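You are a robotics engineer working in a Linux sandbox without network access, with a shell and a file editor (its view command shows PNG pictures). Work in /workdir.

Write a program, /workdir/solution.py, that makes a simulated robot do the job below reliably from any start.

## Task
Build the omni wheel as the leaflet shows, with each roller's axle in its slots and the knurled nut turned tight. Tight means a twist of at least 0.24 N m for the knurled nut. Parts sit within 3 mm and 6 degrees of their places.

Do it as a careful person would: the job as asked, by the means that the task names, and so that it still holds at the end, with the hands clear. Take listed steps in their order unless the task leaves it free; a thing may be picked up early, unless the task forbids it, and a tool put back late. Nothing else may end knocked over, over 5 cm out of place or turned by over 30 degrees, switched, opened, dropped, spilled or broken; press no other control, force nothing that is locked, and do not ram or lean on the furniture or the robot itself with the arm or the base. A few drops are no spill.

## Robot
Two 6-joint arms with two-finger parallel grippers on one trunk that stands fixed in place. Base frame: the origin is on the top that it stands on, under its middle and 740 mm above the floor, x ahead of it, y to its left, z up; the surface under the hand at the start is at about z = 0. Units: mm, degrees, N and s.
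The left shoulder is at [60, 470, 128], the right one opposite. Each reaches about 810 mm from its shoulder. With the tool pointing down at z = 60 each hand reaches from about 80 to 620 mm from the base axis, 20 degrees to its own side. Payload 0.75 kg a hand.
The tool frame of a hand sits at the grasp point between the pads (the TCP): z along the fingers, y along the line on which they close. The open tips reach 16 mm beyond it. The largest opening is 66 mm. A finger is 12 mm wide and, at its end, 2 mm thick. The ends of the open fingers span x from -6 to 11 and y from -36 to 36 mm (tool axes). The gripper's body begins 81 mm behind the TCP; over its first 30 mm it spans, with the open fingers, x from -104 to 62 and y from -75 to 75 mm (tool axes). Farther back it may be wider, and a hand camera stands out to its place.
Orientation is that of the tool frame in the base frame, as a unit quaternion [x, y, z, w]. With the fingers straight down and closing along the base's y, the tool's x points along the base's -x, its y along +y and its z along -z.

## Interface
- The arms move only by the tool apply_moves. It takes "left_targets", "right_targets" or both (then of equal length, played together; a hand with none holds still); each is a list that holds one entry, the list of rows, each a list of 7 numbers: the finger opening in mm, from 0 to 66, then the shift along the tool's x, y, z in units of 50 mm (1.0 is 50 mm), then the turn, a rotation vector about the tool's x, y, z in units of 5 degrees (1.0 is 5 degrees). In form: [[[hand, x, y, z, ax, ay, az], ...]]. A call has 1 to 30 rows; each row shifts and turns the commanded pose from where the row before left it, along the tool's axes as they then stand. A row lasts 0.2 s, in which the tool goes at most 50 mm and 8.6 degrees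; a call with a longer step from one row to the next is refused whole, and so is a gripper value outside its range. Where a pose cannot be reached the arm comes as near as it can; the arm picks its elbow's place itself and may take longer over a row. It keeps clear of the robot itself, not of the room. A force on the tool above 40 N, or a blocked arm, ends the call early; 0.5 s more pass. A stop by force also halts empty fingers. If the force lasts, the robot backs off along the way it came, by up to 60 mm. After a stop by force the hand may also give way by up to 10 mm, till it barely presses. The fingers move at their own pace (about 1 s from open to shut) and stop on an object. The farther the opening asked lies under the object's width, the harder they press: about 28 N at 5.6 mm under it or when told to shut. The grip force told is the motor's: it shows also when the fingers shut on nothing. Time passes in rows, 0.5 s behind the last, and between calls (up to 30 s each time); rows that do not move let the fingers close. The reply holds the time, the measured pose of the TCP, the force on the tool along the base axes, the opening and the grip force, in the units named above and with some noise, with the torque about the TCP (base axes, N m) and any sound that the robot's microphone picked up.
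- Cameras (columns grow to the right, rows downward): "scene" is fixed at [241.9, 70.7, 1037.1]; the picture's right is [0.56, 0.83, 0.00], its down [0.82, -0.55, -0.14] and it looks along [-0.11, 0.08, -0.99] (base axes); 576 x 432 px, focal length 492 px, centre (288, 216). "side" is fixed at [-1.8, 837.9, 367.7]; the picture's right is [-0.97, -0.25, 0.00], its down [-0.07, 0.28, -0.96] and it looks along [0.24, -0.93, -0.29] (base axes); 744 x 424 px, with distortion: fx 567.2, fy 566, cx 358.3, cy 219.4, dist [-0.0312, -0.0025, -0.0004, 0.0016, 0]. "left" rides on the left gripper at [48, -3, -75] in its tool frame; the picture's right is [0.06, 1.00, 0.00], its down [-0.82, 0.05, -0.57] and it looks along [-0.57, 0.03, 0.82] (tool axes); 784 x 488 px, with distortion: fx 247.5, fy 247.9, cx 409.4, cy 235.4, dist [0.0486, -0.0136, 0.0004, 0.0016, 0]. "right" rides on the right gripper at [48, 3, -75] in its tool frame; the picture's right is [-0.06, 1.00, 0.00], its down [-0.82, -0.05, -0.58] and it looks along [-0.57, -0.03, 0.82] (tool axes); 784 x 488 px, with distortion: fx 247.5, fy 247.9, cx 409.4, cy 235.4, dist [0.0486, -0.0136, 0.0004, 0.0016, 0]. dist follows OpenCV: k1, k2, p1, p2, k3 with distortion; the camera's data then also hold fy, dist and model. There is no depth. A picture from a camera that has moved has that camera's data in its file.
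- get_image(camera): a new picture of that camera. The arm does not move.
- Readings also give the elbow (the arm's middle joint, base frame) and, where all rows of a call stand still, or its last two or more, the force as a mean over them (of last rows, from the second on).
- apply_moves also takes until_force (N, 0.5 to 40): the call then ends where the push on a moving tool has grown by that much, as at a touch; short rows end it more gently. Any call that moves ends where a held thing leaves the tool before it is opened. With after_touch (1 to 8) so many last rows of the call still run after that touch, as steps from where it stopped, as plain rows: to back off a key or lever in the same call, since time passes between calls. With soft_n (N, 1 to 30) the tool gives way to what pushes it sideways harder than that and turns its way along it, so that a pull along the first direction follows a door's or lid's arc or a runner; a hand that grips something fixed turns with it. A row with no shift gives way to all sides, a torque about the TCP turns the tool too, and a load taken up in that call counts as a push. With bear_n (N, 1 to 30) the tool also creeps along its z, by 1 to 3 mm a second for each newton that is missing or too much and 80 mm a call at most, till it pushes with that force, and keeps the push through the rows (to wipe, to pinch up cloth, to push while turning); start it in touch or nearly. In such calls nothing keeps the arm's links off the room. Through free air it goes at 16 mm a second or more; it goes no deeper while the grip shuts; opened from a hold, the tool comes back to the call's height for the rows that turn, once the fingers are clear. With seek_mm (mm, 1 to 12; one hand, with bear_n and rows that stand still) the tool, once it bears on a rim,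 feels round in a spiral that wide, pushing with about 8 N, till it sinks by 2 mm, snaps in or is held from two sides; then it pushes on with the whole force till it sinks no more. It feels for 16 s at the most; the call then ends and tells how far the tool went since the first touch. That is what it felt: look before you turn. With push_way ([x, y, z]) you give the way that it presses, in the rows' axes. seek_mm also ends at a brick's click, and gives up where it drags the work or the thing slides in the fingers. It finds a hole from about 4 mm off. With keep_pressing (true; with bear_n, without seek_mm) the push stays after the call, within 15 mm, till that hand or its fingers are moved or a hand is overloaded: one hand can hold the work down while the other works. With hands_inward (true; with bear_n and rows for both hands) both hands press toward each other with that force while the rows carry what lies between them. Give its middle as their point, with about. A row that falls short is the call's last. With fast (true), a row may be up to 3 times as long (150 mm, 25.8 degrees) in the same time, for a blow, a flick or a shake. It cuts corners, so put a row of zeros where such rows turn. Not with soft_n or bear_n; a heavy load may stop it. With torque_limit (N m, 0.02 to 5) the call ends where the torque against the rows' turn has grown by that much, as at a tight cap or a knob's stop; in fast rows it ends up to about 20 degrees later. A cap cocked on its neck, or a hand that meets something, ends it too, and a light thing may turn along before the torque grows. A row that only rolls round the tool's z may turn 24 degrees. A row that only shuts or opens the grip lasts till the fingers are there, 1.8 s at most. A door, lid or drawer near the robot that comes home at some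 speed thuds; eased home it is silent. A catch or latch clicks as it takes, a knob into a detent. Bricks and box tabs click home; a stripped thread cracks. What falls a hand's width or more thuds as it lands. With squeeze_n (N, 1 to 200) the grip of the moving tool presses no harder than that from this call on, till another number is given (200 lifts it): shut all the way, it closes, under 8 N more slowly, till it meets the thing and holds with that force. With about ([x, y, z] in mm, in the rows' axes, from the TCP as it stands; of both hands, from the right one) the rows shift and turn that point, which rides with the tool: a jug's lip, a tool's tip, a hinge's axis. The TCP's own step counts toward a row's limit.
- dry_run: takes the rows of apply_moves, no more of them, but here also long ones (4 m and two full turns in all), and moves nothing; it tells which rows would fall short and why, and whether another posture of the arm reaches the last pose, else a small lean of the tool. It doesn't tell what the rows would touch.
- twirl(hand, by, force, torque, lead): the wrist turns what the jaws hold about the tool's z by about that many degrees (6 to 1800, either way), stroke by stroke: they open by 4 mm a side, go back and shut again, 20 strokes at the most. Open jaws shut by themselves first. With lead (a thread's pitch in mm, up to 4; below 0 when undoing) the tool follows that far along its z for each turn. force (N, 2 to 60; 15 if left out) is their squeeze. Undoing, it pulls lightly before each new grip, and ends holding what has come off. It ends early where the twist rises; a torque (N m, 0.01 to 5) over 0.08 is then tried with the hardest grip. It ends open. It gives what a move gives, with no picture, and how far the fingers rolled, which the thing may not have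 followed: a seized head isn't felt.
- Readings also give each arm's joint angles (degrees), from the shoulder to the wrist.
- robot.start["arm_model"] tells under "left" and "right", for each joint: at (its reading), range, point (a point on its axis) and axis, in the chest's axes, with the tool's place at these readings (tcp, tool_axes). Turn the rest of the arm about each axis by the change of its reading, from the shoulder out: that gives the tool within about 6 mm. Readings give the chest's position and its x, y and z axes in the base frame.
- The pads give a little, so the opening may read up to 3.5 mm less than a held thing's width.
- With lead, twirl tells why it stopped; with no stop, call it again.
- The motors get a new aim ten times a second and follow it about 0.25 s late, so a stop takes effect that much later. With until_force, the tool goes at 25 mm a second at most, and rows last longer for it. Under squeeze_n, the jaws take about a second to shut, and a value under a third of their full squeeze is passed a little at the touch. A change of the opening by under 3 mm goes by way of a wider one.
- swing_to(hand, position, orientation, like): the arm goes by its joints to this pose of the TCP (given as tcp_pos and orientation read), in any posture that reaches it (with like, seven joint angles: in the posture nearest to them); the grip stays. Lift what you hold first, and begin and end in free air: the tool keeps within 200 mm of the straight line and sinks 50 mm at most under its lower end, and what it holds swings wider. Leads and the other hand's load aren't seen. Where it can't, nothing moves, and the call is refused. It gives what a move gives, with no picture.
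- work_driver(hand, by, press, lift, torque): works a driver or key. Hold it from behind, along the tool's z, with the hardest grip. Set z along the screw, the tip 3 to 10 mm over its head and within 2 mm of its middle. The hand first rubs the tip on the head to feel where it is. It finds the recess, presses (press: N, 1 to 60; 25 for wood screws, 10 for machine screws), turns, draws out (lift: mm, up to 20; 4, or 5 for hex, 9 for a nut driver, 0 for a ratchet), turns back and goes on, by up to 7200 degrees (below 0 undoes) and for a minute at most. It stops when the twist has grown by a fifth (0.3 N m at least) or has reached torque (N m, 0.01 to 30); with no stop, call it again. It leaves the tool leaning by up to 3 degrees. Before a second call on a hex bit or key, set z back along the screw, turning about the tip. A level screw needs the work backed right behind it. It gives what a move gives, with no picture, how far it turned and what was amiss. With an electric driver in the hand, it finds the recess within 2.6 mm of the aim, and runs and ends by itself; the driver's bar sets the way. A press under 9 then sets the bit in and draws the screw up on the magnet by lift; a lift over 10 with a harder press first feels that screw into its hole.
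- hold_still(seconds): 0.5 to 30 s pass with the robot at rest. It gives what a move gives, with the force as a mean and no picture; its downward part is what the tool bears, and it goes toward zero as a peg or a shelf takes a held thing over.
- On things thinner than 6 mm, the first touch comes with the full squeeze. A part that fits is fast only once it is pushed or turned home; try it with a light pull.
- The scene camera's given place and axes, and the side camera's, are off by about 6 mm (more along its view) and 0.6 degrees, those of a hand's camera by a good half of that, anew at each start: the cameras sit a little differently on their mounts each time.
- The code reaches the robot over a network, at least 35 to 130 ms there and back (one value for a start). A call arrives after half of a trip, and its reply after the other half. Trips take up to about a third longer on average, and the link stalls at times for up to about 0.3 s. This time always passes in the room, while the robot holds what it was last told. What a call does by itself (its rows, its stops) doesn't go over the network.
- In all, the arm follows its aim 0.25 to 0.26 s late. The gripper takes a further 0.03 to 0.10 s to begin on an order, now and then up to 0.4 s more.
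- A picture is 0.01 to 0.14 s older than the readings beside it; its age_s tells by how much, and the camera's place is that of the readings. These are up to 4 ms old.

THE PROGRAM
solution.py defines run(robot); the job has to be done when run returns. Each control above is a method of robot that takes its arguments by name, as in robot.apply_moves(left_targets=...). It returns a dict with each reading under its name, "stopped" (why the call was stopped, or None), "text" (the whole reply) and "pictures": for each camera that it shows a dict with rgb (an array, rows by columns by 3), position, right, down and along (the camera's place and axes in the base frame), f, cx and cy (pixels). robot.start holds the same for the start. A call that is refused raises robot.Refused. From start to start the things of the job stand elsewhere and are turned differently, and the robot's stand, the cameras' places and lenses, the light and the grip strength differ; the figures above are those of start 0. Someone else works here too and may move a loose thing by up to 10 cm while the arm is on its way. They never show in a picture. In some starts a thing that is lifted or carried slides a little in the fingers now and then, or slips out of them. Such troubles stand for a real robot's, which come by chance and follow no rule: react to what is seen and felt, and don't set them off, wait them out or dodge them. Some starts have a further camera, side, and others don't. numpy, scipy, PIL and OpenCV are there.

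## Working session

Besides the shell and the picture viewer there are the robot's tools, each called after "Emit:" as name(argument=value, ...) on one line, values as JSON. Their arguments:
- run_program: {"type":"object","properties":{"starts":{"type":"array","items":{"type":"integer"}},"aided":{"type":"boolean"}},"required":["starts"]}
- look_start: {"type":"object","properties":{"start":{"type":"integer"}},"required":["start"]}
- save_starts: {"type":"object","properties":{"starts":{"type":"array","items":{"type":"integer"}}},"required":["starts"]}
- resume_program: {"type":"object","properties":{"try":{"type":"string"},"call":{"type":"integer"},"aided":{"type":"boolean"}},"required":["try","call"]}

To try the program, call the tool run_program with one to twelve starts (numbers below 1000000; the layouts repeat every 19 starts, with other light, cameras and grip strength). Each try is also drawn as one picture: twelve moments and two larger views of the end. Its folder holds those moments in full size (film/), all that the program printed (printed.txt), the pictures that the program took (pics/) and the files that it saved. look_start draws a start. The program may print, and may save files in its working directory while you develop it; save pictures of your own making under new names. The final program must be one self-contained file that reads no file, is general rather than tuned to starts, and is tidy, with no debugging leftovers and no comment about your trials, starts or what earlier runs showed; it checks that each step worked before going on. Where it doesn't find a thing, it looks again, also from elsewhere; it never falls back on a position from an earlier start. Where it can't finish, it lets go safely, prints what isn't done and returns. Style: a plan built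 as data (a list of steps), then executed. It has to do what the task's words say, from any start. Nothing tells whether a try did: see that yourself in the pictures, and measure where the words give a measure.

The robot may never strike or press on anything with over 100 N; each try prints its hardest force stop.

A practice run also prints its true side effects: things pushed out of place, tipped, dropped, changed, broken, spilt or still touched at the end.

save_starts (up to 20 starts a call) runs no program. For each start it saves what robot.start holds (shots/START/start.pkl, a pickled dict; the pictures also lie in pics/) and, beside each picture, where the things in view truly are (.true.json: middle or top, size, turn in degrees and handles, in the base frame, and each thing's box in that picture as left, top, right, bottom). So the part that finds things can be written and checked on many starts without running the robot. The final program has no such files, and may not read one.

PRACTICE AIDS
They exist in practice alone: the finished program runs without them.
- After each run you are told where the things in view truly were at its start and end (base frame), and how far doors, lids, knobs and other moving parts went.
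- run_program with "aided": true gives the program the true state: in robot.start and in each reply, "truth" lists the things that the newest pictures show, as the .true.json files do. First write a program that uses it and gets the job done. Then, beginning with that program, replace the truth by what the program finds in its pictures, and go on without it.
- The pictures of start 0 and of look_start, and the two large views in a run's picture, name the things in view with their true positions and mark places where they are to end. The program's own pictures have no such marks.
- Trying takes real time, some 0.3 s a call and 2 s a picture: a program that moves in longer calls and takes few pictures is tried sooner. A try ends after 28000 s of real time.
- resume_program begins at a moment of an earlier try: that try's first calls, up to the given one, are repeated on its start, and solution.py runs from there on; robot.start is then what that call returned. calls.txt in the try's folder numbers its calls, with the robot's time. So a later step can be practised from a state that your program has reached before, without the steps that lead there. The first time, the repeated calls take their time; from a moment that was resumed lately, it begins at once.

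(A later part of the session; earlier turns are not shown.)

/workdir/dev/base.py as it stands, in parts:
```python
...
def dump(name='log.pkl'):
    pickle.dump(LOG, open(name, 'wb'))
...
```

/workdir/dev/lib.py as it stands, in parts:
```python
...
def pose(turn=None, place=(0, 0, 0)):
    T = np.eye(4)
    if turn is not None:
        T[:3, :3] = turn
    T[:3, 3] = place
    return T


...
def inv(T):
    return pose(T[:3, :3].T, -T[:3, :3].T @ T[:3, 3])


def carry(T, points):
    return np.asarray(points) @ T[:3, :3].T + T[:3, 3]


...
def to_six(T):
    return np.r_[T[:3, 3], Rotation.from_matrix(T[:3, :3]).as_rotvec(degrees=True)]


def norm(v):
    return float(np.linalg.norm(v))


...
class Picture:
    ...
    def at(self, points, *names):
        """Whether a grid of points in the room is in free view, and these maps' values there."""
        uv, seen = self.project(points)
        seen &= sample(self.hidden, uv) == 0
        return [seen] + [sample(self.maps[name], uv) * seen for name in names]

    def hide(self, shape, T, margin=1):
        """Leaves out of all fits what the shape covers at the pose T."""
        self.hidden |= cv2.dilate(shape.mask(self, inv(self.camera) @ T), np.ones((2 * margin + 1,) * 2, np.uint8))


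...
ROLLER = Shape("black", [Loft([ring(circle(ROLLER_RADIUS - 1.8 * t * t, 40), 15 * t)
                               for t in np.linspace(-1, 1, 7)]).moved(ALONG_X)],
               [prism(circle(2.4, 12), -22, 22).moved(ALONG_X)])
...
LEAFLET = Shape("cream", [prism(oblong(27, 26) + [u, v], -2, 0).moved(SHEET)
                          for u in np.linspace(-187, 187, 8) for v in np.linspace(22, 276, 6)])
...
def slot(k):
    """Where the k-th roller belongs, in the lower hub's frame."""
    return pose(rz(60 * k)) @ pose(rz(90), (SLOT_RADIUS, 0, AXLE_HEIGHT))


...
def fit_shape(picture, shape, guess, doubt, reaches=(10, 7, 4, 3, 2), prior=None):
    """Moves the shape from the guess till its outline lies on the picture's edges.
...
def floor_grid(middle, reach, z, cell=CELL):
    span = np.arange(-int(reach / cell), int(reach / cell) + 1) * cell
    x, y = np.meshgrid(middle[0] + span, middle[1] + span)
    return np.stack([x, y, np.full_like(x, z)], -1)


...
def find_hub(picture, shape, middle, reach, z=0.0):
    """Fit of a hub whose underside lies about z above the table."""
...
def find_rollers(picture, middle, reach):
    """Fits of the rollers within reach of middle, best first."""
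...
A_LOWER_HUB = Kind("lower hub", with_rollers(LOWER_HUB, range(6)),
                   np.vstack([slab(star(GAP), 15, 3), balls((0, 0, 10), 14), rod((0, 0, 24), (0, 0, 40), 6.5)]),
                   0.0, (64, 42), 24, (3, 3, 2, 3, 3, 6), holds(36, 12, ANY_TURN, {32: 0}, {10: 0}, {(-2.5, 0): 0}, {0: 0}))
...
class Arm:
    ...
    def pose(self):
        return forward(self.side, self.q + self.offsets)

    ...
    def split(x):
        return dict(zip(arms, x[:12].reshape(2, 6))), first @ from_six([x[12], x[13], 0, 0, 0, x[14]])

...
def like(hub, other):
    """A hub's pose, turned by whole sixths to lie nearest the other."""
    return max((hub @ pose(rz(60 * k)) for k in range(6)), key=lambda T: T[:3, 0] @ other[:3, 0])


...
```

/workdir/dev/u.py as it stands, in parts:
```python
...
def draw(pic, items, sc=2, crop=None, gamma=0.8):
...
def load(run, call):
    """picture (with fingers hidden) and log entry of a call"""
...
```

```bash
cd /workdir && cat > dev/t5.py <<'E'
from u import *
out=[]
for d in sorted(glob.glob('../runs/027_*')):
    run=d.split('/')[-1]
    L=pickle.load(open(d+'/log.pkl','rb'))
    for e in L:
        if e[1]=='scene' or not e[6] or e[2][-1:] not in (['inspect'],['add_roller']): continue
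        th=[t for t in e[6] if t['name']=='lower hub']
        if not th: continue
        up=[t for t in e[6] if t['name']=='upper hub' and t['centre'][2]>20]
        if up: continue
        p,_=load(run,e[0]); st=e[7]
        if st['load']: p.hide(ROLLER,e[3]@st['held'],2)
        fit=find_hub(p,A_LOWER_HUB.shape,st['hub'][:2,3],40)
        if not fit: print(run,e[0],'no hub'); continue
        H=like(fit.pose,st['hub']); off=np.array(th[0]['centre'][:2])-H[:2,3]
        for k in range(6):
            seat=H@slot(k)
            tr=[t for t in e[6] if t['name']=='roller' and t['centre'][2]<30 and norm(np.array(t['centre'][:2])-off-seat[:2,3])<18]
            state='empty' if not tr else 'seated' if tr[0]['centre'][2]<=13 and tr[0]['tilt']<3 and norm(np.array(tr[0]['centre'][:2])-off-seat[:2,3])<3.5 else 'askew %s %s'%(tr[0]['centre'][2],tr[0]['tilt'])
            g=floor_grid((0,0),10,0,2.0)[2:-2]
            seen,black,light=p.at(carry(seat,g),'black','light')
            f=fit_shape(p, ROLLER, seat, (2, 2, 3, 0.01, 4, 4), (5, 4, 3, 2))
            out.append((run,e[0],e[2][-1]+('L' if st['load'] else ''),k,state,seen.mean(),black.sum()/max(seen.sum(),1),light.sum()/max(seen.sum(),1),f.count,f.share,to_six(inv(seat)@f.pose),norm(seat[:2,3]-e[3][:2,3])))
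pickle.dump(out,open('slots.pkl','wb'))
E
cd dev && time python3 t5.py; python3 - <<'E'
from u import *
out=pickle.load(open('/workdir/dev/slots.pkl','rb'))
for kind in ('inspect','add_roller','add_rollerL'):
  for state in ('empty','seated','askew'):
    S=[o for o in out if o[2]==kind and o[4].startswith(state)]
    V=[o for o in S if o[5]>.25]
    if not V: continue
    print(kind,state,len(S),len(V),'black',np.percentile([o[6] for o in V],[0,2,10,50,90,98,100]),'light',np.percentile([o[7] for o in V],[0,2,50,98,100]))
    if state=='askew':
        for o in V: print('    ',o[0][4:],o[1],o[3:5],np.round(o[5:10],2),o[10].round(1))
E
```

```text
inspect empty 219 219 black [0.   0.   0.01 0.17 0.91 0.97 0.98] light [0.43 0.45 0.67 0.86 0.94]
inspect seated 246 246 black [1. 1. 1. 1. 1. 1. 1.] light [0.13 0.13 0.2  0.25 0.3 ]
inspect askew 111 111 black [1. 1. 1. 1. 1. 1. 1.] light [0.12 0.13 0.2  0.25 0.25]
     start39 327 (3, 'askew 13.0 30') [ 1.    1.    0.21 63.    0.86] [-0.8 -0.4 -1.1 -0.  -0.7  0.1]
     start39 327 (4, 'askew 13.0 30') [ 0.81  1.    0.19 34.    0.85] [ 0.  -0.2  0.5  0.  -2.2  0.2]
     start39 336 (3, 'askew 13.0 30') [ 1.    1.    0.21 61.    0.81] [-0.9 -0.5 -1.5 -0.  -1.2  0.2]
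     start39 336 (4, 'askew 13.0 30') [ 0.87  1.    0.19 35.    0.8 ] [-0.2 -0.2  0.8 -0.  -0.7  0.1]
     start39 342 (3, 'askew 13.0 30') [ 1.    1.    0.2  63.    0.85] [-0.8 -0.4 -1.  -0.  -0.7  0.2]
     start39 342 (4, 'askew 13.0 30') [ 0.88  1.    0.19 36.    0.84] [ 0.1 -0.2  0.4  0.  -3.6 -0.1]
     start39 348 (3, 'askew 13.0 30') [ 1.    1.    0.21 62.    0.83] [-0.8 -0.4 -1.1  0.  -0.8  0.3]
     start39 348 (4, 'askew 13.0 30') [ 0.88  1.    0.19 34.    0.81] [-0.4 -0.2  1.1 -0.   0.7 -0.1]
     start39 352 (3, 'askew 13.0 30') [ 1.    1.    0.22 58.    0.79] [-0.9 -0.4 -1.1 -0.  -0.8  0.2]
     start39 352 (4, 'askew 13.0 30') [ 0.94  1.    0.2  37.    0.82] [-0.2 -0.2  0.2 -0.  -1.3  0.4]
     start39 363 (3, 'askew 13.0 30') [ 1.    1.    0.21 63.    0.86] [-0.7 -0.3 -0.7 -0.   0.1  0. ]
     start39 363 (4, 'askew 13.0 30') [ 0.97  1.    0.19 38.    0.84] [-0.3 -0.3  0.2  0.   0.   0.1]
     start39 367 (3, 'askew 13.0 30') [ 1.    1.    0.21 62.    0.83] [-1.  -0.3 -0.9 -0.  -1.2  0.3]
     start39 367 (4, 'askew 13.0 30') [ 0.94  1.    0.19 36.    0.8 ] [-0.2 -0.3  0.4 -0.  -1.4 -0.7]
     start39 373 (3, 'askew 13.0 30') [ 1.    1.    0.21 64.    0.86] [-0.7 -0.3 -0.7  0.  -0.3  0.3]
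     start39 373 (4, 'askew 13.0 30') [ 0.99  1.    0.19 41.    0.87] [-0.2 -0.3  0.7 -0.  -0.2  0.1]
     start40 209 (3, 'askew 13.0 30') [ 0.92  1.    0.23 40.    0.91] [ 1.2  0.1  3.8 -0.  -0.9  0.2]
     start40 290 (3, 'askew 13.0 124') [ 0.97  1.    0.22 37.    0.88] [ 0.4 -0.6 -1.4 -0.  -0.6 -0.1]
     start40 296 (3, 'askew 13.0 124') [ 0.96  1.    0.22 38.    0.9 ] [ 0.1 -0.6 -0.4  0.   0.9 -0.2]
     start40 302 (3, 'askew 13.0 124') [ 0.96  1.    0.22 37.    0.9 ] [ 0.4 -0.7 -0.1  0.   0.6  0.3]
     start40 389 (3, 'askew 13.0 120') [ 0.96  1.    0.21 36.    0.88] [ 0.2 -0.7 -0.6  0.   1.4  0.4]
     start40 395 (3, 'askew 13.0 120') [ 0.91  1.    0.23 38.    0.93] [ 0.1 -0.6 -1.6 -0.   1.  -0.2]
     start40 403 (3, 'askew 13.0 120') [ 0.91  1.    0.22 36.    0.86] [ 0.5 -0.7  0.8  0.  -0.1  0. ]
     start40 440 (3, 'askew 13.0 120') [ 0.86  1.    0.22 37.    0.92] [-0.2 -0.7 -0.5  0.   4.   0.3]
     start40 446 (3, 'askew 13.0 120') [ 0.9   1.    0.22 33.    0.89] [ 0.2 -0.8 -1.   0.   1.   0.2]
     start40 483 (3, 'askew 13.0 120') [ 0.83  1.    0.22 36.    0.95] [ 0.2 -0.7 -0.6 -0.   1.6  0.1]
     start40 517 (3, 'askew 13.0 120') [ 0.86  1.    0.22 37.    0.92] [ 0.3 -0.7 -0.3  0.   0.8 -0.5]
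     start40 523 (3, 'askew 13.0 120') [ 0.82  1.    0.23 34.    0.89] [ 0.8 -0.7 -1.3  0.  -3.2 -0.4]
     start40 560 (3, 'askew 13.0 120') [ 0.84  1.    0.23 34.    0.89] [ 0.3 -0.6 -0.3 -0.   1.2 -0.1]
     start40 566 (3, 'askew 13.0 120') [ 0.86  1.    0.22 37.    0.92] [ 0.5 -0.7 -0.7  0.  -0.5 -0.4]
     start40 603 (3, 'askew 13.0 120') [ 0.86  1.    0.22 34.    0.85] [ 0.2 -0.7 -0.8  0.   0.8  0.2]
     start43 277 (0, 'askew 13.0 27') [ 1.    1.    0.16 41.    0.76] [-0.5 -1.3 -1.2  0.   3.1 -1.4]
     start43 277 (3, 'askew 13.0 21') [ 1.    1.    0.22 55.    0.74] [-0.6  0.  -0.6 -0.   1.4 -0.4]
     start43 286 (0, 'askew 13.0 27') [ 1.    1.    0.15 42.    0.84] [-0.4 -1.4 -1.2  0.  -1.6  1.2]
     start43 286 (3, 'askew 13.0 21') [ 1.    1.    0.22 53.    0.72] [-0.5 -0.3 -1.8  0.   2.6 -0.3]
     start43 290 (0, 'askew 13.0 27') [ 1.    1.    0.16 41.    0.76] [-0.6 -0.9 -0.4 -0.  -0.9 -0. ]
     start43 290 (3, 'askew 13.0 21') [ 1.    1.    0.22 52.    0.68] [-0.4 -0.3 -2.2 -0.   2.2 -0.1]
     start43 301 (0, 'askew 13.0 27') [ 1.    1.    0.15 36.    0.68] [-0.4 -0.6  0.2  0.   2.8 -1.2]
     start43 301 (3, 'askew 13.0 21') [ 1.    1.    0.22 53.    0.71] [-0.6 -0.3 -1.7 -0.   1.3 -0.1]
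     start43 307 (0, 'askew 13.0 27') [ 1.    1.    0.15 42.    0.79] [-0.4 -0.9 -0.2  0.   3.3 -1.9]
     start43 307 (3, 'askew 13.0 21') [ 1.    1.    0.22 53.    0.73] [-0.6 -0.3 -1.9  0.   1.7 -0.1]
     start43 313 (0, 'askew 13.0 27') [ 1.    1.    0.15 37.    0.71] [-0.5 -0.4  0.5  0.   2.7 -1.3]
     start43 313 (3, 'askew 13.0 21') [ 1.    1.    0.21 54.    0.73] [-0.4  0.  -0.8 -0.   3.5 -0.5]
     start43 321 (0, 'askew 13.0 27') [ 1.    1.    0.15 39.    0.75] [-0.3 -1.5 -1.5 -0.   1.1 -0.3]
     start43 321 (3, 'askew 13.0 21') [ 1.    1.    0.22 55.    0.75] [-0.7 -0.1 -1.1 -0.   1.  -0.2]
     start46 291 (0, 'askew 13.0 20') [ 1.    1.    0.16 37.    0.65] [ 0.7 -1.  -1.  -0.  -2.2  0.3]
     start46 291 (1, 'askew 13.0 30') [ 1.    1.    0.18 35.    0.71] [ 0.2  3.1  4.6  0.   1.2 -0.1]
     start46 291 (4, 'askew 13.0 30') [ 0.86  1.    0.2  38.    0.95] [-0.3  0.  -0.9  0.   1.3 -0.4]
     start46 301 (0, 'askew 13.0 20') [ 1.    1.    0.16 37.    0.66] [ 0.9 -0.8 -0.5 -0.  -0.3  0.3]
     start46 301 (1, 'askew 13.0 30') [ 1.    1.    0.18 30.    0.62] [ 0.1  0.2  0.4  0.   2.8 -2.1]
     start46 301 (4, 'askew 13.0 30') [ 0.96  1.    0.21 37.    0.82] [-0.1  0.1 -0.1  0.  -0.2 -0.1]
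     start48 337 (4, 'askew 13.0 30') [ 1.    1.    0.18 46.    0.61] [-0.2  0.2 -1.   0.  -1.9  0.9]
     start48 348 (4, 'askew 13.0 30') [ 1.    1.    0.18 52.    0.71] [-1.2  0.6  1.4 -0.   1.7 -0.7]
     start48 355 (4, 'askew 13.0 30') [ 1.    1.    0.18 49.    0.64] [-0.7  0.2 -0.8 -0.   2.2 -0.3]
     start48 392 (4, 'askew 13.0 30') [ 1.    1.    0.17 50.    0.65] [-1.   0.7  1.4 -0.   0.3  0.2]
     start48 423 (3, 'askew 13.0 11') [ 1.    1.    0.23 53.    0.88] [-0.7 -0.5 -0.6 -0.  -2.9  0.2]
     start48 423 (4, 'askew 13.0 30') [ 1.    1.    0.17 46.    0.6 ] [-0.7  0.2 -0.5 -0.   3.2 -0.8]
     start51 290 (3, 'askew 13.0 30') [ 1.    1.    0.23 51.    0.86] [-0.3 -0.7 -0.7 -0.   0.9  0.1]
     start52 145 (4, 'askew 13.0 20') [ 0.77  1.    0.2  32.    0.84] [ 0.1 -0.5 -0.6  0.  -3.6  0.1]
     start52 173 (4, 'askew 13.0 20') [ 0.9   1.    0.2  33.    0.75] [-0.3 -0.5 -1.6  0.  -1.5  0.5]
     start52 233 (4, 'askew 13.0 20') [ 0.87  1.    0.2  38.    0.88] [-0.6 -0.6 -1.5 -0.   2.2 -0. ]
     start52 294 (3, 'askew 13.0 19') [ 1.    1.    0.25 59.    0.81] [-0.3 -0.1 -2.  -0.   2.6 -0.5]
     start52 294 (4, 'askew 13.0 21') [ 0.91  1.    0.2  28.    0.68] [-0.6 -0.5 -0.8  0.   0.3  0.1]
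     start52 298 (3, 'askew 13.0 19') [ 1.    1.    0.24 56.    0.76] [-0.5 -0.1 -2.1 -0.   1.6 -0.2]
     start52 298 (4, 'askew 13.0 21') [ 0.9   1.    0.19 32.    0.76] [-0.4 -0.5 -1.5 -0.  -0.1  0.8]
     start52 306 (3, 'askew 13.0 19') [ 1.    1.    0.24 55.    0.77] [-0.4  0.1 -1.6  0.   3.1 -0.8]
     start52 306 (4, 'askew 13.0 21') [ 0.96  1.    0.19 34.    0.85] [-0.6 -0.8 -2.3 -0.   1.1 -0.8]
     start52 314 (3, 'askew 13.0 19') [ 1.    1.    0.25 52.    0.72] [-0.3 -0.1 -2.2  0.   3.4 -0.6]
     start52 314 (4, 'askew 13.0 21') [ 0.87  1.    0.2  38.    0.86] [-0.1 -0.6 -1.6  0.  -2.2  0.6]
     start52 353 (3, 'askew 13.0 19') [ 1.    1.    0.25 57.    0.77] [-0.6 -0.  -1.9 -0.   1.3 -0.6]
     start52 353 (4, 'askew 13.0 21') [ 0.9   1.    0.2  41.    0.87] [-0.7 -0.6 -0.8  0.   0.3 -0.3]
     start52 359 (3, 'askew 13.0 19') [ 1.    1.    0.23 54.    0.74] [-0.4 -0.  -1.7  0.   3.  -0.8]
     start52 359 (4, 'askew 13.0 21') [ 0.97  1.    0.19 29.    0.66] [-0.9 -0.4  0.   0.   1.2  0.4]
     start52 367 (3, 'askew 13.0 19') [ 1.    1.    0.24 58.    0.77] [-0.5 -0.  -2.  -0.   2.3 -0.5]
     start52 367 (4, 'askew 13.0 21') [ 0.9   1.    0.2  31.    0.79] [-0.5 -0.5 -0.7  0.  -0.5 -0.7]
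     start52 375 (3, 'askew 13.0 19') [ 1.    1.    0.24 56.    0.76] [-0.   0.1 -1.6  0.   1.5 -0.1]
     start52 375 (4, 'askew 13.0 21') [ 0.96  1.    0.19 37.    0.84] [-0.5 -0.6 -1.4 -0.   1.  -0.1]
     start52 442 (3, 'askew 13.0 21') [ 1.    1.    0.24 56.    0.79] [-0.7 -0.1 -2.2  0.   2.3 -1. ]
     start52 442 (4, 'askew 13.0 28') [ 0.95  1.    0.2  35.    0.78] [-0.9 -0.6  0.8  0.   0.6  0.4]
     start52 448 (3, 'askew 13.0 21') [ 1.    1.    0.25 57.    0.78] [-0.6 -0.1 -2.2 -0.   2.9 -0.9]
     start52 448 (4, 'askew 13.0 28') [ 0.92  1.    0.2  32.    0.74] [-0.8 -0.7 -0.3  0.   0.5 -0.5]
     start52 456 (3, 'askew 13.0 21') [ 1.    1.    0.24 57.    0.8 ] [-0.5  0.  -1.8  0.   3.2 -0.6]
     start52 456 (4, 'askew 13.0 28') [ 1.    1.    0.19 34.    0.79] [-0.8 -0.7 -1.6 -0.   1.7 -0.2]
     start55 190 (0, 'askew 13.0 22') [ 1.    1.    0.14 37.    0.71] [ 0.5 -0.7  0.1 -0.   0.7 -0.4]
     start55 190 (2, 'askew 13.0 30') [ 1.    1.    0.23 51.    0.75] [-0.1 -0.1 -0.7 -0.  -1.3  0.5]
     start55 196 (0, 'askew 13.0 22') [ 1.    1.    0.13 38.    0.73] [ 0.3 -0.2  0.9 -0.   2.2 -1.6]
     start55 196 (2, 'askew 13.0 30') [ 1.    1.    0.22 53.    0.77] [ 0.1  0.1 -0.1 -0.  -1.1  0. ]
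     start55 233 (0, 'askew 13.0 29') [ 1.    1.    0.14 41.    0.77] [ 0.7 -0.8 -0.2 -0.   0.5 -0.3]
     start55 233 (2, 'askew 13.0 30') [ 1.    1.    0.23 49.    0.71] [-0.2 -0.2 -1.2  0.  -0.   0.2]
     start55 233 (5, 'askew 13.0 20') [ 1.    1.    0.19 54.    0.79] [ 0.6 -0.6 -0.2 -0.   0.3 -0.2]
     start55 239 (0, 'askew 13.0 29') [ 1.    1.    0.14 43.    0.81] [ 0.7 -0.9 -0.2 -0.   0.3  0.1]
     start55 239 (2, 'askew 13.0 30') [ 1.    1.    0.23 50.    0.72] [-0.2 -0.2 -1.  -0.   0.1 -0.2]
     start55 239 (5, 'askew 13.0 20') [ 1.    1.    0.2  56.    0.85] [ 0.5 -0.6 -0.1 -0.  -0.5  0.2]
     start55 245 (0, 'askew 13.0 29') [ 1.    1.    0.13 37.    0.7 ] [ 0.7 -0.1  1.   0.  -0.8  1.1]
     start55 245 (2, 'askew 13.0 30') [ 1.    1.    0.22 52.    0.73] [ 0.1  0.1 -0.2 -0.  -1.4 -0. ]
     start55 245 (5, 'askew 13.0 20') [ 1.    1.    0.19 60.    0.87] [ 0.6 -0.5  0.1  0.   0.5 -0. ]
     start55 251 (0, 'askew 13.0 29') [ 1.    1.    0.13 42.    0.79] [ 0.5 -1.  -0.4 -0.   0.9 -0.7]
     start55 251 (2, 'askew 13.0 30') [ 1.    1.    0.22 51.    0.72] [ 0.1 -0.  -0.7  0.  -1.8  0.5]
     start55 251 (5, 'askew 13.0 20') [ 1.    1.    0.19 51.    0.77] [ 0.6 -0.7 -0.2 -0.   0.1  0.1]
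     start55 257 (0, 'askew 13.0 29') [ 1.    1.    0.13 42.    0.81] [ 0.6 -1.  -0.4 -0.   1.  -0.6]
     start55 257 (2, 'askew 13.0 30') [ 1.    1.    0.22 51.    0.74] [ 0.  -0.  -0.7  0.  -1.7  0.7]
     start55 257 (5, 'askew 13.0 20') [ 1.    1.    0.19 56.    0.82] [ 0.5 -0.5  0.1  0.  -0.6  0.5]
     start55 263 (0, 'askew 13.0 29') [ 1.    1.    0.13 40.    0.77] [ 0.7 -0.7  0.1  0.  -0.1  0.3]
     start55 263 (2, 'askew 13.0 30') [ 1.    1.    0.22 48.    0.69] [ 0.  -0.1 -0.7  0.  -0.4 -0. ]
     start55 263 (5, 'askew 13.0 20') [ 1.    1.    0.19 60.    0.86] [ 0.4 -0.4  0.4  0.  -0.2  0.3]
     start55 269 (0, 'askew 13.0 29') [ 1.    1.    0.12 38.    0.75] [ 0.6 -0.8 -0.1  0.   2.1 -1.2]
     start55 269 (2, 'askew 13.0 30') [ 1.    1.    0.22 53.    0.76] [-0.  -0.2 -0.9  0.  -1.   0.3]
     start55 269 (5, 'askew 13.0 20') [ 1.    1.    0.18 53.    0.77] [ 0.5 -0.5 -0.  -0.  -0.6  0.2]
     start55 275 (0, 'askew 13.0 29') [ 1.    1.    0.13 39.    0.74] [ 0.7 -1.4 -1.1  0.  -0.1 -0. ]
     start55 275 (2, 'askew 13.0 30') [ 1.    1.    0.23 51.    0.73] [ 0.   0.  -0.5  0.  -0.9  0.4]
     start55 275 (5, 'askew 13.0 20') [ 1.    1.    0.19 52.    0.8 ] [ 0.6 -0.6 -0.1 -0.  -0.   0.3]
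add_roller empty 133 100 black [0.   0.   0.   0.04 0.21 0.58 0.92] light [0.41 0.52 0.8  1.02 1.03]
add_roller seated 121 107 black [1. 1. 1. 1. 1. 1. 1.] light [0.16 0.17 0.22 0.29 0.32]
add_roller askew 34 33 black [1. 1. 1. 1. 1. 1. 1.] light [0.16 0.17 0.23 0.29 0.3 ]
     start39 166 (4, 'askew 13.0 30') [ 1.    1.    0.18 55.    0.82] [ 0.3 -0.2 -1.   0.  -1.5  0.1]
     start39 216 (4, 'askew 13.0 30') [ 1.    1.    0.23 80.    0.87] [-0.5  0.  -1.   0.  -2.7 -0.4]
     start39 272 (3, 'askew 13.0 14') [ 1.    1.    0.2  41.    0.63] [-0.8  0.3  0.1  0.   0.4 -0.8]
     start39 272 (4, 'askew 13.0 30') [ 1.    1.    0.18 65.    0.73] [ 0.   0.1 -1.   0.   1.8  0.1]
     start39 325 (3, 'askew 13.0 30') [ 1.    1.    0.25 62.    0.81] [-0.8 -0.1  0.5 -0.  -0.4  0.1]
     start39 325 (4, 'askew 13.0 30') [ 1.    1.    0.23 62.    0.7 ] [-0.6 -0.3 -0.3 -0.   0.5  0.1]
     start40 202 (3, 'askew 13.0 30') [ 1.    1.    0.2  45.    0.71] [-0.8  0.2 -1.9 -0.   1.7 -0.2]
     start40 352 (3, 'askew 13.0 120') [ 1.    1.    0.25 55.    0.71] [-0.2 -1.1 -0.3 -0.  -1.6  0.9]
     start40 511 (3, 'askew 13.0 120') [ 1.    1.    0.24 59.    0.78] [-0.2 -1.4 -0.7 -0.  -1.4  0.9]
     start43 223 (0, 'askew 13.0 22') [ 1.    1.    0.19 55.    0.86] [ 0.2 -0.3 -0.5 -0.  -3.6  0.9]
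     start43 275 (0, 'askew 13.0 27') [ 1.    1.    0.24 40.    0.56] [-0.3 -0.9 -0.1  0.  -0.6  0.7]
     start43 275 (3, 'askew 13.0 21') [ 1.    1.    0.21 46.    0.72] [-0.1  0.1 -0.5  0.   0.5  0.1]
     start46 78 (1, 'askew 13.0 30') [ 1.    1.    0.23 51.    0.78] [-0.2  0.3 -0.5  0.  -0.8 -0. ]
     start46 107 (1, 'askew 13.0 30') [ 1.    1.    0.25 75.    0.81] [ 0.2  0.4  0.1 -0.  -0.2  0.3]
     start46 137 (1, 'askew 13.0 30') [ 1.    1.    0.28 54.    0.6 ] [ 0.   0.2  0.1 -0.   0.4  0.4]
     start46 237 (1, 'askew 13.0 30') [ 1.    1.    0.21 40.    0.54] [ 0.4 -0.1 -0.   0.  -1.5  2. ]
     start46 237 (4, 'askew 13.0 30') [ 1.    1.    0.17 52.    0.8 ] [-1.3  0.5 -1.5  0.   1.8  0.2]
     start46 289 (0, 'askew 13.0 20') [ 1.    1.    0.17 54.    0.81] [ 1.2 -0.5 -1.2  0.   2.   0.5]
     start46 289 (1, 'askew 13.0 30') [ 1.    1.    0.2  36.    0.67] [ 0.3  0.5  0.4 -0.   0.5  0.1]
     start46 289 (4, 'askew 13.0 30') [ 1.    1.    0.24 55.    0.73] [-1.3 -0.  -1.2 -0.   0.2 -0.2]
     start48 300 (4, 'askew 13.0 30') [ 1.    1.    0.23 42.    0.63] [-0.   0.3 -0.5  0.   0.7  0.5]
     start48 420 (3, 'askew 13.0 11') [ 1.    1.    0.2  43.    0.67] [-0.1 -0.4 -0.6 -0.  -1.4  0.6]
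     start48 420 (4, 'askew 13.0 30') [ 1.    1.    0.18 35.    0.67] [ 0.3 -0.5 -0.9 -0.   0.8  0.1]
     start51 288 (3, 'askew 13.0 30') [ 1.    1.    0.23 50.    0.78] [ 0.  -0.2 -0.4  0.  -0.1  0.8]
     start52 137 (4, 'askew 13.0 20') [ 1.    1.    0.19 43.    0.68] [ 0.1 -0.5 -1.  -0.   0.6  0.8]
     start52 225 (4, 'askew 13.0 20') [ 1.    1.    0.25 53.    0.76] [-1.3 -0.7 -1.  -0.   1.1 -0.3]
     start52 288 (3, 'askew 13.0 19') [ 1.    1.    0.16 44.    0.71] [-0.6  0.3 -1.6  0.  -0.2  0.1]
     start52 288 (4, 'askew 13.0 21') [ 1.    1.    0.17 65.    0.76] [-0.4 -0.1 -1.8 -0.  -0.2  0.2]
     start52 405 (3, 'askew 13.0 21') [ 1.    1.    0.3  54.    0.66] [-0.5  0.  -1.1 -0.   1.  -0.1]
     start52 405 (4, 'askew 13.0 28') [ 1.    1.    0.24 80.    0.9 ] [-1.  -0.3 -1.6 -0.  -1.8 -0.5]
     start55 226 (0, 'askew 13.0 29') [ 1.    1.    0.28 80.    0.88] [ 0.4 -0.3 -0.4 -0.   1.5  0.2]
     start55 226 (2, 'askew 13.0 30') [ 1.    1.    0.26 38.    0.51] [ 0.3  0.2  0.4 -0.   2.1 -1.7]
     start55 226 (5, 'askew 13.0 20') [ 1.    1.    0.26 51.    0.8 ] [-0.3 -0.5 -0.5 -0.  -1.5 -0.3]
add_rollerL empty 423 198 black [0.   0.   0.   0.03 0.22 0.75 0.97] light [0.46 0.53 0.83 1.04 1.08]
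add_rollerL seated 252 172 black [0.99 1.   1.   1.   1.   1.   1.  ] light [0.14 0.15 0.24 0.31 0.32]
add_rollerL askew 51 40 black [1. 1. 1. 1. 1. 1. 1.] light [0.17 0.17 0.23 0.3  0.3 ]
     start39 203 (4, 'askew 13.0 30') [ 1.    1.    0.22 66.    0.88] [-0.5 -0.  -1.1  0.  -3.5 -0.9]
     start39 205 (4, 'askew 13.0 30') [ 0.97  1.    0.22 71.    0.82] [-0.5 -0.  -0.9 -0.  -2.2 -0.5]
     start39 257 (4, 'askew 13.0 30') [ 1.    1.    0.19 83.    0.85] [-0.1 -0.  -0.7 -0.   2.8  0.4]
     start39 259 (4, 'askew 13.0 30') [ 1.    1.    0.18 89.    0.88] [-0.1 -0.  -0.1  0.  -0.4  0. ]
     start39 309 (3, 'askew 13.0 14') [ 1.    1.    0.26 53.    0.69] [-0.9  0.1 -0.   0.   0.3  0. ]
     start39 309 (4, 'askew 13.0 30') [ 1.    1.    0.23 75.    0.81] [-0.7 -0.3 -0.3  0.   0.4 -0.2]
     start39 311 (3, 'askew 13.0 14') [ 1.    1.    0.23 54.    0.57] [-0.9  0.1  0.2 -0.  -0.2  0.1]
     start39 311 (4, 'askew 13.0 30') [ 1.    1.    0.21 72.    0.76] [-0.8 -0.3 -0.2  0.   0.2 -0.2]
     start40 255 (3, 'askew 13.0 60') [ 0.51  1.    0.19 24.    0.71] [-0.5 -0.2  0.2 -0.   1.1 -0.8]
     start40 265 (3, 'askew 13.0 93') [ 0.51  1.    0.17 25.    0.78] [-0.6 -0.3 -1.2 -0.   0.2 -0.5]
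     start40 337 (3, 'askew 13.0 124') [ 1.    1.    0.26 54.    0.68] [ 0.1 -1.  -0.3 -0.  -0.2  0.2]
     start40 339 (3, 'askew 13.0 124') [ 1.    1.    0.24 65.    0.68] [ 0.  -1.  -0.1  0.  -1.   0.8]
     start40 496 (3, 'askew 13.0 120') [ 1.    1.    0.23 64.    0.79] [-0.1 -1.3 -0.5 -0.  -1.3  0.7]
     start40 498 (3, 'askew 13.0 120') [ 1.    1.    0.22 68.    0.7 ] [ 0.4 -0.4  0.4  0.   1.  -1.1]
     start43 258 (0, 'askew 13.0 22') [ 1.    1.    0.23 39.    0.51] [-0.4 -1.  -0.3  0.   0.4 -0.5]
     start43 260 (0, 'askew 13.0 22') [ 1.    1.    0.22 52.    0.57] [-0.2 -1.6 -0.7 -0.   1.6 -1.5]
     start46 93 (1, 'askew 13.0 30') [ 1.    1.    0.26 64.    0.75] [-0.1  0.4 -0.3  0.  -0.3  0.3]
     start46 95 (1, 'askew 13.0 30') [ 1.    1.    0.26 80.    0.83] [-0.   0.4 -0.3 -0.   2.3  0.6]
     start46 120 (1, 'askew 13.0 30') [ 1.    1.    0.28 59.    0.63] [-0.   0.1 -0.1 -0.   0.2  0.5]
     start46 122 (1, 'askew 13.0 30') [ 1.    1.    0.27 72.    0.59] [ 0.   0.2  0.1 -0.   0.5  0.2]
     start46 221 (1, 'askew 13.0 30') [ 1.    1.    0.2  39.    0.53] [ 1.1 -1.6 -1.7 -0.   1.7 -0.9]
     start46 223 (1, 'askew 13.0 30') [ 1.    1.    0.19 49.    0.53] [ 0.6 -0.1 -0.  -0.   0.2  0.3]
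     start46 274 (4, 'askew 13.0 30') [ 1.    1.    0.24 62.    0.73] [-1.   0.2 -0.6  0.  -0.1  0.1]
     start46 276 (4, 'askew 13.0 30') [ 1.    1.    0.23 57.    0.64] [-1.1  0.1 -0.6 -0.  -0.3  0.7]
     start48 286 (2, 'askew 13.0 11') [ 1.    1.    0.29 48.    0.52] [-0.3  0.4  0.4  0.  -1.2  0.6]
     start48 286 (5, 'askew 13.0 3') [ 0.43  1.    0.19 18.    1.  ] [-0.1 -0.1  0.1 -0.   0.8 -0.3]
     start52 210 (4, 'askew 13.0 20') [ 0.99  1.    0.25 51.    0.75] [-1.5 -0.7 -1.2 -0.   1.5 -0. ]
     start52 212 (4, 'askew 13.0 20') [ 0.92  1.    0.23 55.    0.71] [-1.1 -0.6 -0.3 -0.   0.2  0.1]
     start52 271 (4, 'askew 13.0 20') [ 1.    1.    0.18 74.    0.85] [-0.2 -0.1 -1.5 -0.  -1.3  0.1]
     start52 273 (4, 'askew 13.0 20') [ 1.    1.    0.17 74.    0.76] [-0.5 -0.2 -0.6 -0.   0.2  0.4]
     start52 391 (3, 'askew 13.0 20') [ 1.   1.   0.3 43.   0.6] [-0.4 -0.  -0.8  0.   0.1 -0.3]
     start52 391 (4, 'askew 13.0 28') [ 1.    1.    0.23 63.    0.84] [-1.  -0.3 -1.6 -0.  -3.2 -0.6]
     start52 393 (3, 'askew 13.0 20') [ 1.    1.    0.3  47.    0.55] [-0.3  0.1 -0.3  0.   2.1 -1. ]
     start52 393 (4, 'askew 13.0 28') [ 1.    1.    0.23 73.    0.79] [-1.  -0.3 -1.3 -0.  -3.1 -0.5]
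     start55 174 (0, 'askew 13.0 22') [ 1.    1.    0.27 81.    0.85] [ 0.8 -0.3 -0.3 -0.   0.8  0.2]
     start55 174 (2, 'askew 13.0 30') [ 1.    1.    0.25 37.    0.58] [ 0.8 -1.4 -1.5 -0.  -1.1  1.4]
     start55 212 (0, 'askew 13.0 22') [ 1.    1.    0.27 71.    0.84] [ 0.5 -0.3  0.   0.  -1.3 -0.2]
     start55 212 (2, 'askew 13.0 30') [ 1.    1.    0.25 46.    0.61] [ 0.7 -0.4 -0.4  0.   1.4 -1.2]
     start55 214 (0, 'askew 13.0 22') [ 1.    1.    0.27 73.    0.8 ] [ 0.5 -0.3  0.3  0.  -1.3 -0.2]
     start55 214 (2, 'askew 13.0 30') [ 1.    1.    0.24 54.    0.6 ] [ 0.6 -0.3 -0.3  0.   1.2 -1. ]
real	0m36.789s
user	0m36.569s
sys	0m0.188s
```

```bash
cd /workdir/dev && python3 - <<'E'
from u import *
out=pickle.load(open('/workdir/dev/slots.pkl','rb'))
for kind in ('inspect','add_roller'):
    V=[o for o in out if o[2]==kind and o[4]!='empty' and o[5]>.25 and (kind=='inspect' or o[11]<12)]
    E=np.array([o[10] for o in V]); top=E[:,2]+20*np.abs(np.sin(np.radians(E[:,4])))
    good=np.array([o[8]>=15 and o[9]>=.5 for o in V])
    ok=good&(top<2.8)&(E[:,2]>-3.5)&(abs(E[:,0])<2.5)&(abs(E[:,1])<2.2)&(abs(E[:,5])<4)
    print(kind,len(V),good.mean(),ok.mean(),'top',np.percentile(top,[1,50,90,97,99]))
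    print([(o[0][9:],o[1],o[3],o[8],round(o[9],2),o[10].round(1).tolist()) for o,k in zip(V,ok) if not k][:8])
V=[o for o in out if o[4]=='empty']
E=np.array([o[10] for o in V]); good=np.array([o[8]>=15 and o[9]>=.5 for o in V]); print('empty good',good.sum(),len(V))
E
```

```text
inspect 357 0.9971988795518207 0.9299719887955182 top [-1.88 -0.07  1.94  4.11  4.93]
[('39', 327, 0, 37, 0.67, [-0.2, 0.9, 2.9, 0.0, 1.6, -1.3]), ('39', 336, 0, 33, 0.6, [-0.2, 1.5, 3.7, 0.0, -3.8, 2.1]), ('39', 342, 0, 36, 0.67, [-0.6, 1.5, 3.8, 0.0, 0.3, -0.9]), ('39', 348, 1, 34, 0.72, [1.1, 2.5, 4.9, -0.0, -0.1, -0.3]), ('39', 352, 1, 27, 0.55, [0.8, 1.3, 2.9, 0.0, 2.0, -1.5]), ('39', 367, 1, 31, 0.65, [0.5, 2.0, 3.9, 0.0, 2.1, -2.1]), ('40', 209, 3, 40, 0.91, [1.2, 0.1, 3.8, -0.0, -0.9, 0.2]), ('40', 395, 0, 36, 0.73, [-0.1, 1.5, 3.5, -0.0, 2.2, -2.0])]
add_roller 48 1.0 1.0 top [-1.57 -0.28  0.24  0.49  0.62]
[]
empty good 0 775
```

```bash
cd /workdir/dev && python3 - <<'E'
from u import *
p,e=load('027_start53',227)
tr=[t for t in e[6] if t['name']=='roller']; print([(t['centre'],t['yaw']) for t in tr], e[3][:3,3])
h0=p.hidden.copy()
p.hide(LEAFLET,e[7]['leaflet'],2)
mid=e[3][:2,3]
fits=find_rollers(p,mid,120); print([(f.pose[:3,3],f.count,f.share) for f in fits])
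im=draw(p,[(ROLLER,f.pose) for f in fits],1)
m=p.hidden>0; im[m]=(im[m]*.6+[0,0,80]).astype(np.uint8)
cv2.imwrite('v.png',im)
E
```

```text
[([396.0, 22.0, 13.0], -51.0), ([265.0, 264.0, 16.0], 19.0), ([395.0, 101.0, 11.0], 128.0), ([307.0, 8.0, 13.0], 70.0), ([346.0, 41.0, 13.0], -171.0), ([120.0, 277.0, 12.0], 153.0)] [266.97 266.25  92.5 ]
[(array([267.79, 263.62,  14.74]), 54, 0.8571428571428571)]
```

View /workdir/dev/v.png

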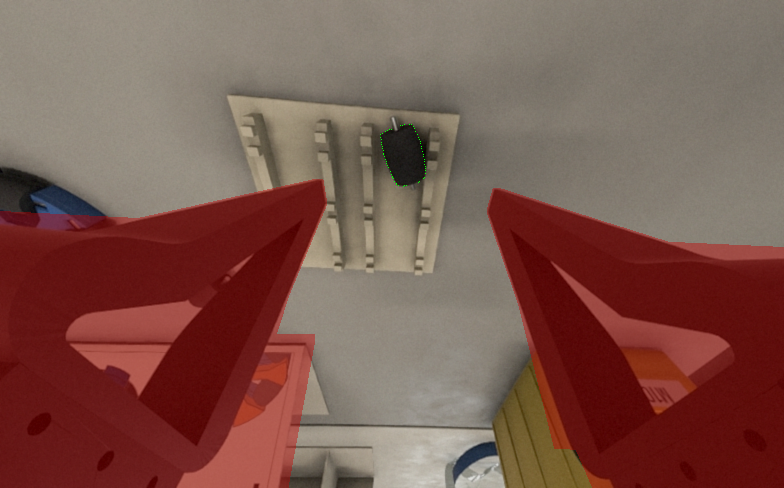

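```bash
cd /workdir && for s in 39 46; do awk '/^ *[0-9]+ +[0-9]+ start_nut/{f=1} f' runs/027_start$s/trace.txt | grep -E "turn 2[0-9][0-9]|turn 3[0-9][0-9]|turn -|fit orange|see_nut|press (left|right) 13|!!|^ *[0-9]+ +[0-9]+ [a-z]" | sed -E 's/ +/ /g; s/fit orange fit//; s/stop (False|True) roll//' | cut -c1-130 | head -42; echo; done
```

```text
405 739 start_nut
419 764 ((197.9 -104.6 16.6 h14.5 t0.3),180,0.75)
421 766 ((197.9 -104.6 16.6 h14.6 t0.3),195,0.80)
427 773 press right 13 F[ 1.7 6. 15. ]
428 777 turn 300  149 twist 0.09 F[-0.1 -2.4 13.8] (196.8 -110.5 60.7 h100.3 t1.6)
431 779 ((196.1 -111.6 16.7 h11.8 t0.3),214,0.91)
431 779 see_nut 43.7 true [([198.0, -110.0, 52.0], -4.0, 0)]
431 779 run_nut_down
432 782 turn -299  -149 twist 0.03 F[ 1. 3.9 -1.4] (196.7 -112.0 61.8 h38.4 t2.0)
434 785 press right 13 F[ 2.1 11.2 19.9]
435 788 turn 300  149 twist 0.06 F[ 1.5 4.6 13.1] (196.3 -114.1 57.8 h100.1 t2.7)
438 791 ((195.9 -116.2 16.7 h11.1 t0.4),228,0.93)
438 791 see_nut 42.3 true [([198.0, -115.0, 50.0], 55.0, 0)]
439 794 turn -299  -149 twist 0.01 F[ 1.1 4.5 -1.5] (196.6 -116.1 58.6 h37.9 t3.1)
446 804 press right 13 F[ 1.5 6.3 18. ]
447 808 turn 300  149 twist 0.07 F[ 2.5 5.6 17.9] (194.8 -121.3 58.5 h99.9 t1.0)
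450 810 ((193.8 -122.0 16.6 h8.9 t0.4),216,0.90)
450 810 see_nut 40.8 true [([196.0, -120.0, 49.0], 115.0, 0)]
451 813 turn -299  -149 twist -0.01 F[ 1.6 3.2 -2.2] (195.1 -123.2 58.7 h37.7 t1.3)
453 816 press right 13 F[ 4.4 11.3 21.2]
454 820 turn 300  149 twist 0.08 F[ 2.5 6.9 15.2] (193.9 -126.7 55.3 h99.6 t2.3)
457 822 ((193.1 -128.7 16.6 h6.9 t0.4),232,0.95)
457 822 see_nut 39.4 true [([195.0, -127.0, 47.0], 174.0, 0)]
458 825 turn -299  -149 twist -0.04 F[ 0.8 2.2 -2.7] (193.7 -128.6 56.1 h37.9 t2.8)
465 835 press right 13 F[ 0.7 3.6 15.3]
466 838 turn 300  149 twist 0.02 F[ 1. 5.1 14.8] (192.6 -131.1 56.6 h99.2 t0.6)
469 840 ((192.5 -132.3 16.6 h5.5 t0.5),233,0.94)
469 840 see_nut 38.0 true [([195.0, -131.0, 46.0], -125.0, 0)]
470 844 turn -300  -149 twist 0.02 F[ 1.5 5.5 -2.2] (192.2 -133.1 57.1 h38.0 t1.1)
472 846 press right 13 F[ 3.9 9.8 23.1]
473 850 turn 300  149 twist 0.07 F[-0.6 1. 14.5] (191.8 -137.8 54.0 h99.0 t2.3)
476 852 ((191.0 -138.9 16.5 h2.5 t0.5),236,0.95)
476 852 see_nut 36.3 true [([193.0, -137.0, 44.0], -66.0, 0)]
477 856 turn -300  -150 twist 0.00 F[ 1.6 4.9 -1.8] (191.4 -139.2 54.8 h37.8 t2.7)
484 866 press right 13 F[-0.4 3.5 17.5]
485 868 turn 300  39 twist 0.00 F[-0.4 -3.1 -0.4] (189.9 -142.5 54.7 h-150.4 t1.3)
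488 870 ((189.3 -143.1 16.6 h-11.8 t0.2),228,0.85)
488 870 see_nut 35.5 true [([191.0, -142.0, 43.0], 108.0, 0)]
488 870 tighten
518 927 ((189.3 -142.2 16.0 h-12.8 t0.5),285,0.93)
518 927 see_nut 35.0 true [([191.0, -141.0, 43.0], 97.0, 0)]
518 927 clear_hands

335 566 start_nut
340 575 !! move the right arm does not follow
340 575 !! approach the right arm does not follow
340 575 !! take the right arm does not follow
340 575 !! start_nut the right arm does not follow
340 575 free_hands
340 575 survey
343 579 ((249.8 -56.8 16.0 h1.0 t0.0),98,0.88)
343 579 inspect
345 585 ((249.1 -56.5 16.7 h1.3 t0.9),256,0.77)
345 585 see_nut None true [([108.0, -346.0, 8.0], 128.0, 0)]
345 585 start_nut
350 592 !! move the right arm does not follow
350 592 !! approach the right arm does not follow
350 592 !! take the right arm does not follow
350 592 !! start_nut the right arm does not follow
350 592 free_hands
350 592 survey
352 595 ((249.8 -56.8 16.0 h1.0 t0.0),94,0.83)
352 595 inspect
354 602 ((249.0 -56.7 16.6 h1.2 t0.9),246,0.73)
354 602 see_nut None true [([108.0, -346.0, 8.0], 128.0, 0)]
354 602 start_nut
359 609 !! move the right arm does not follow
359 609 !! approach the right arm does not follow
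359 609 !! take the right arm does not follow
359 609 !! start_nut the right arm does not follow
359 609 free_hands
359 609 survey
361 612 ((249.7 -56.8 16.0 h1.1 t0.0),94,0.84)
361 612 inspect
363 618 ((249.0 -56.6 16.6 h1.1 t0.9),260,0.77)
363 618 see_nut None true [([108.0, -346.0, 8.0], 128.0, 0)]
363 618 start_nut
368 626 !! move the right arm does not follow
368 626 !! approach the right arm does not follow
368 626 !! take the right arm does not follow
368 626 !! start_nut the right arm does not follow
368 626 free_hands
368 626 survey
371 630 ((249.7 -56.8 16.0 h1.0 t0.0),97,0.86)
371 630 inspect
```

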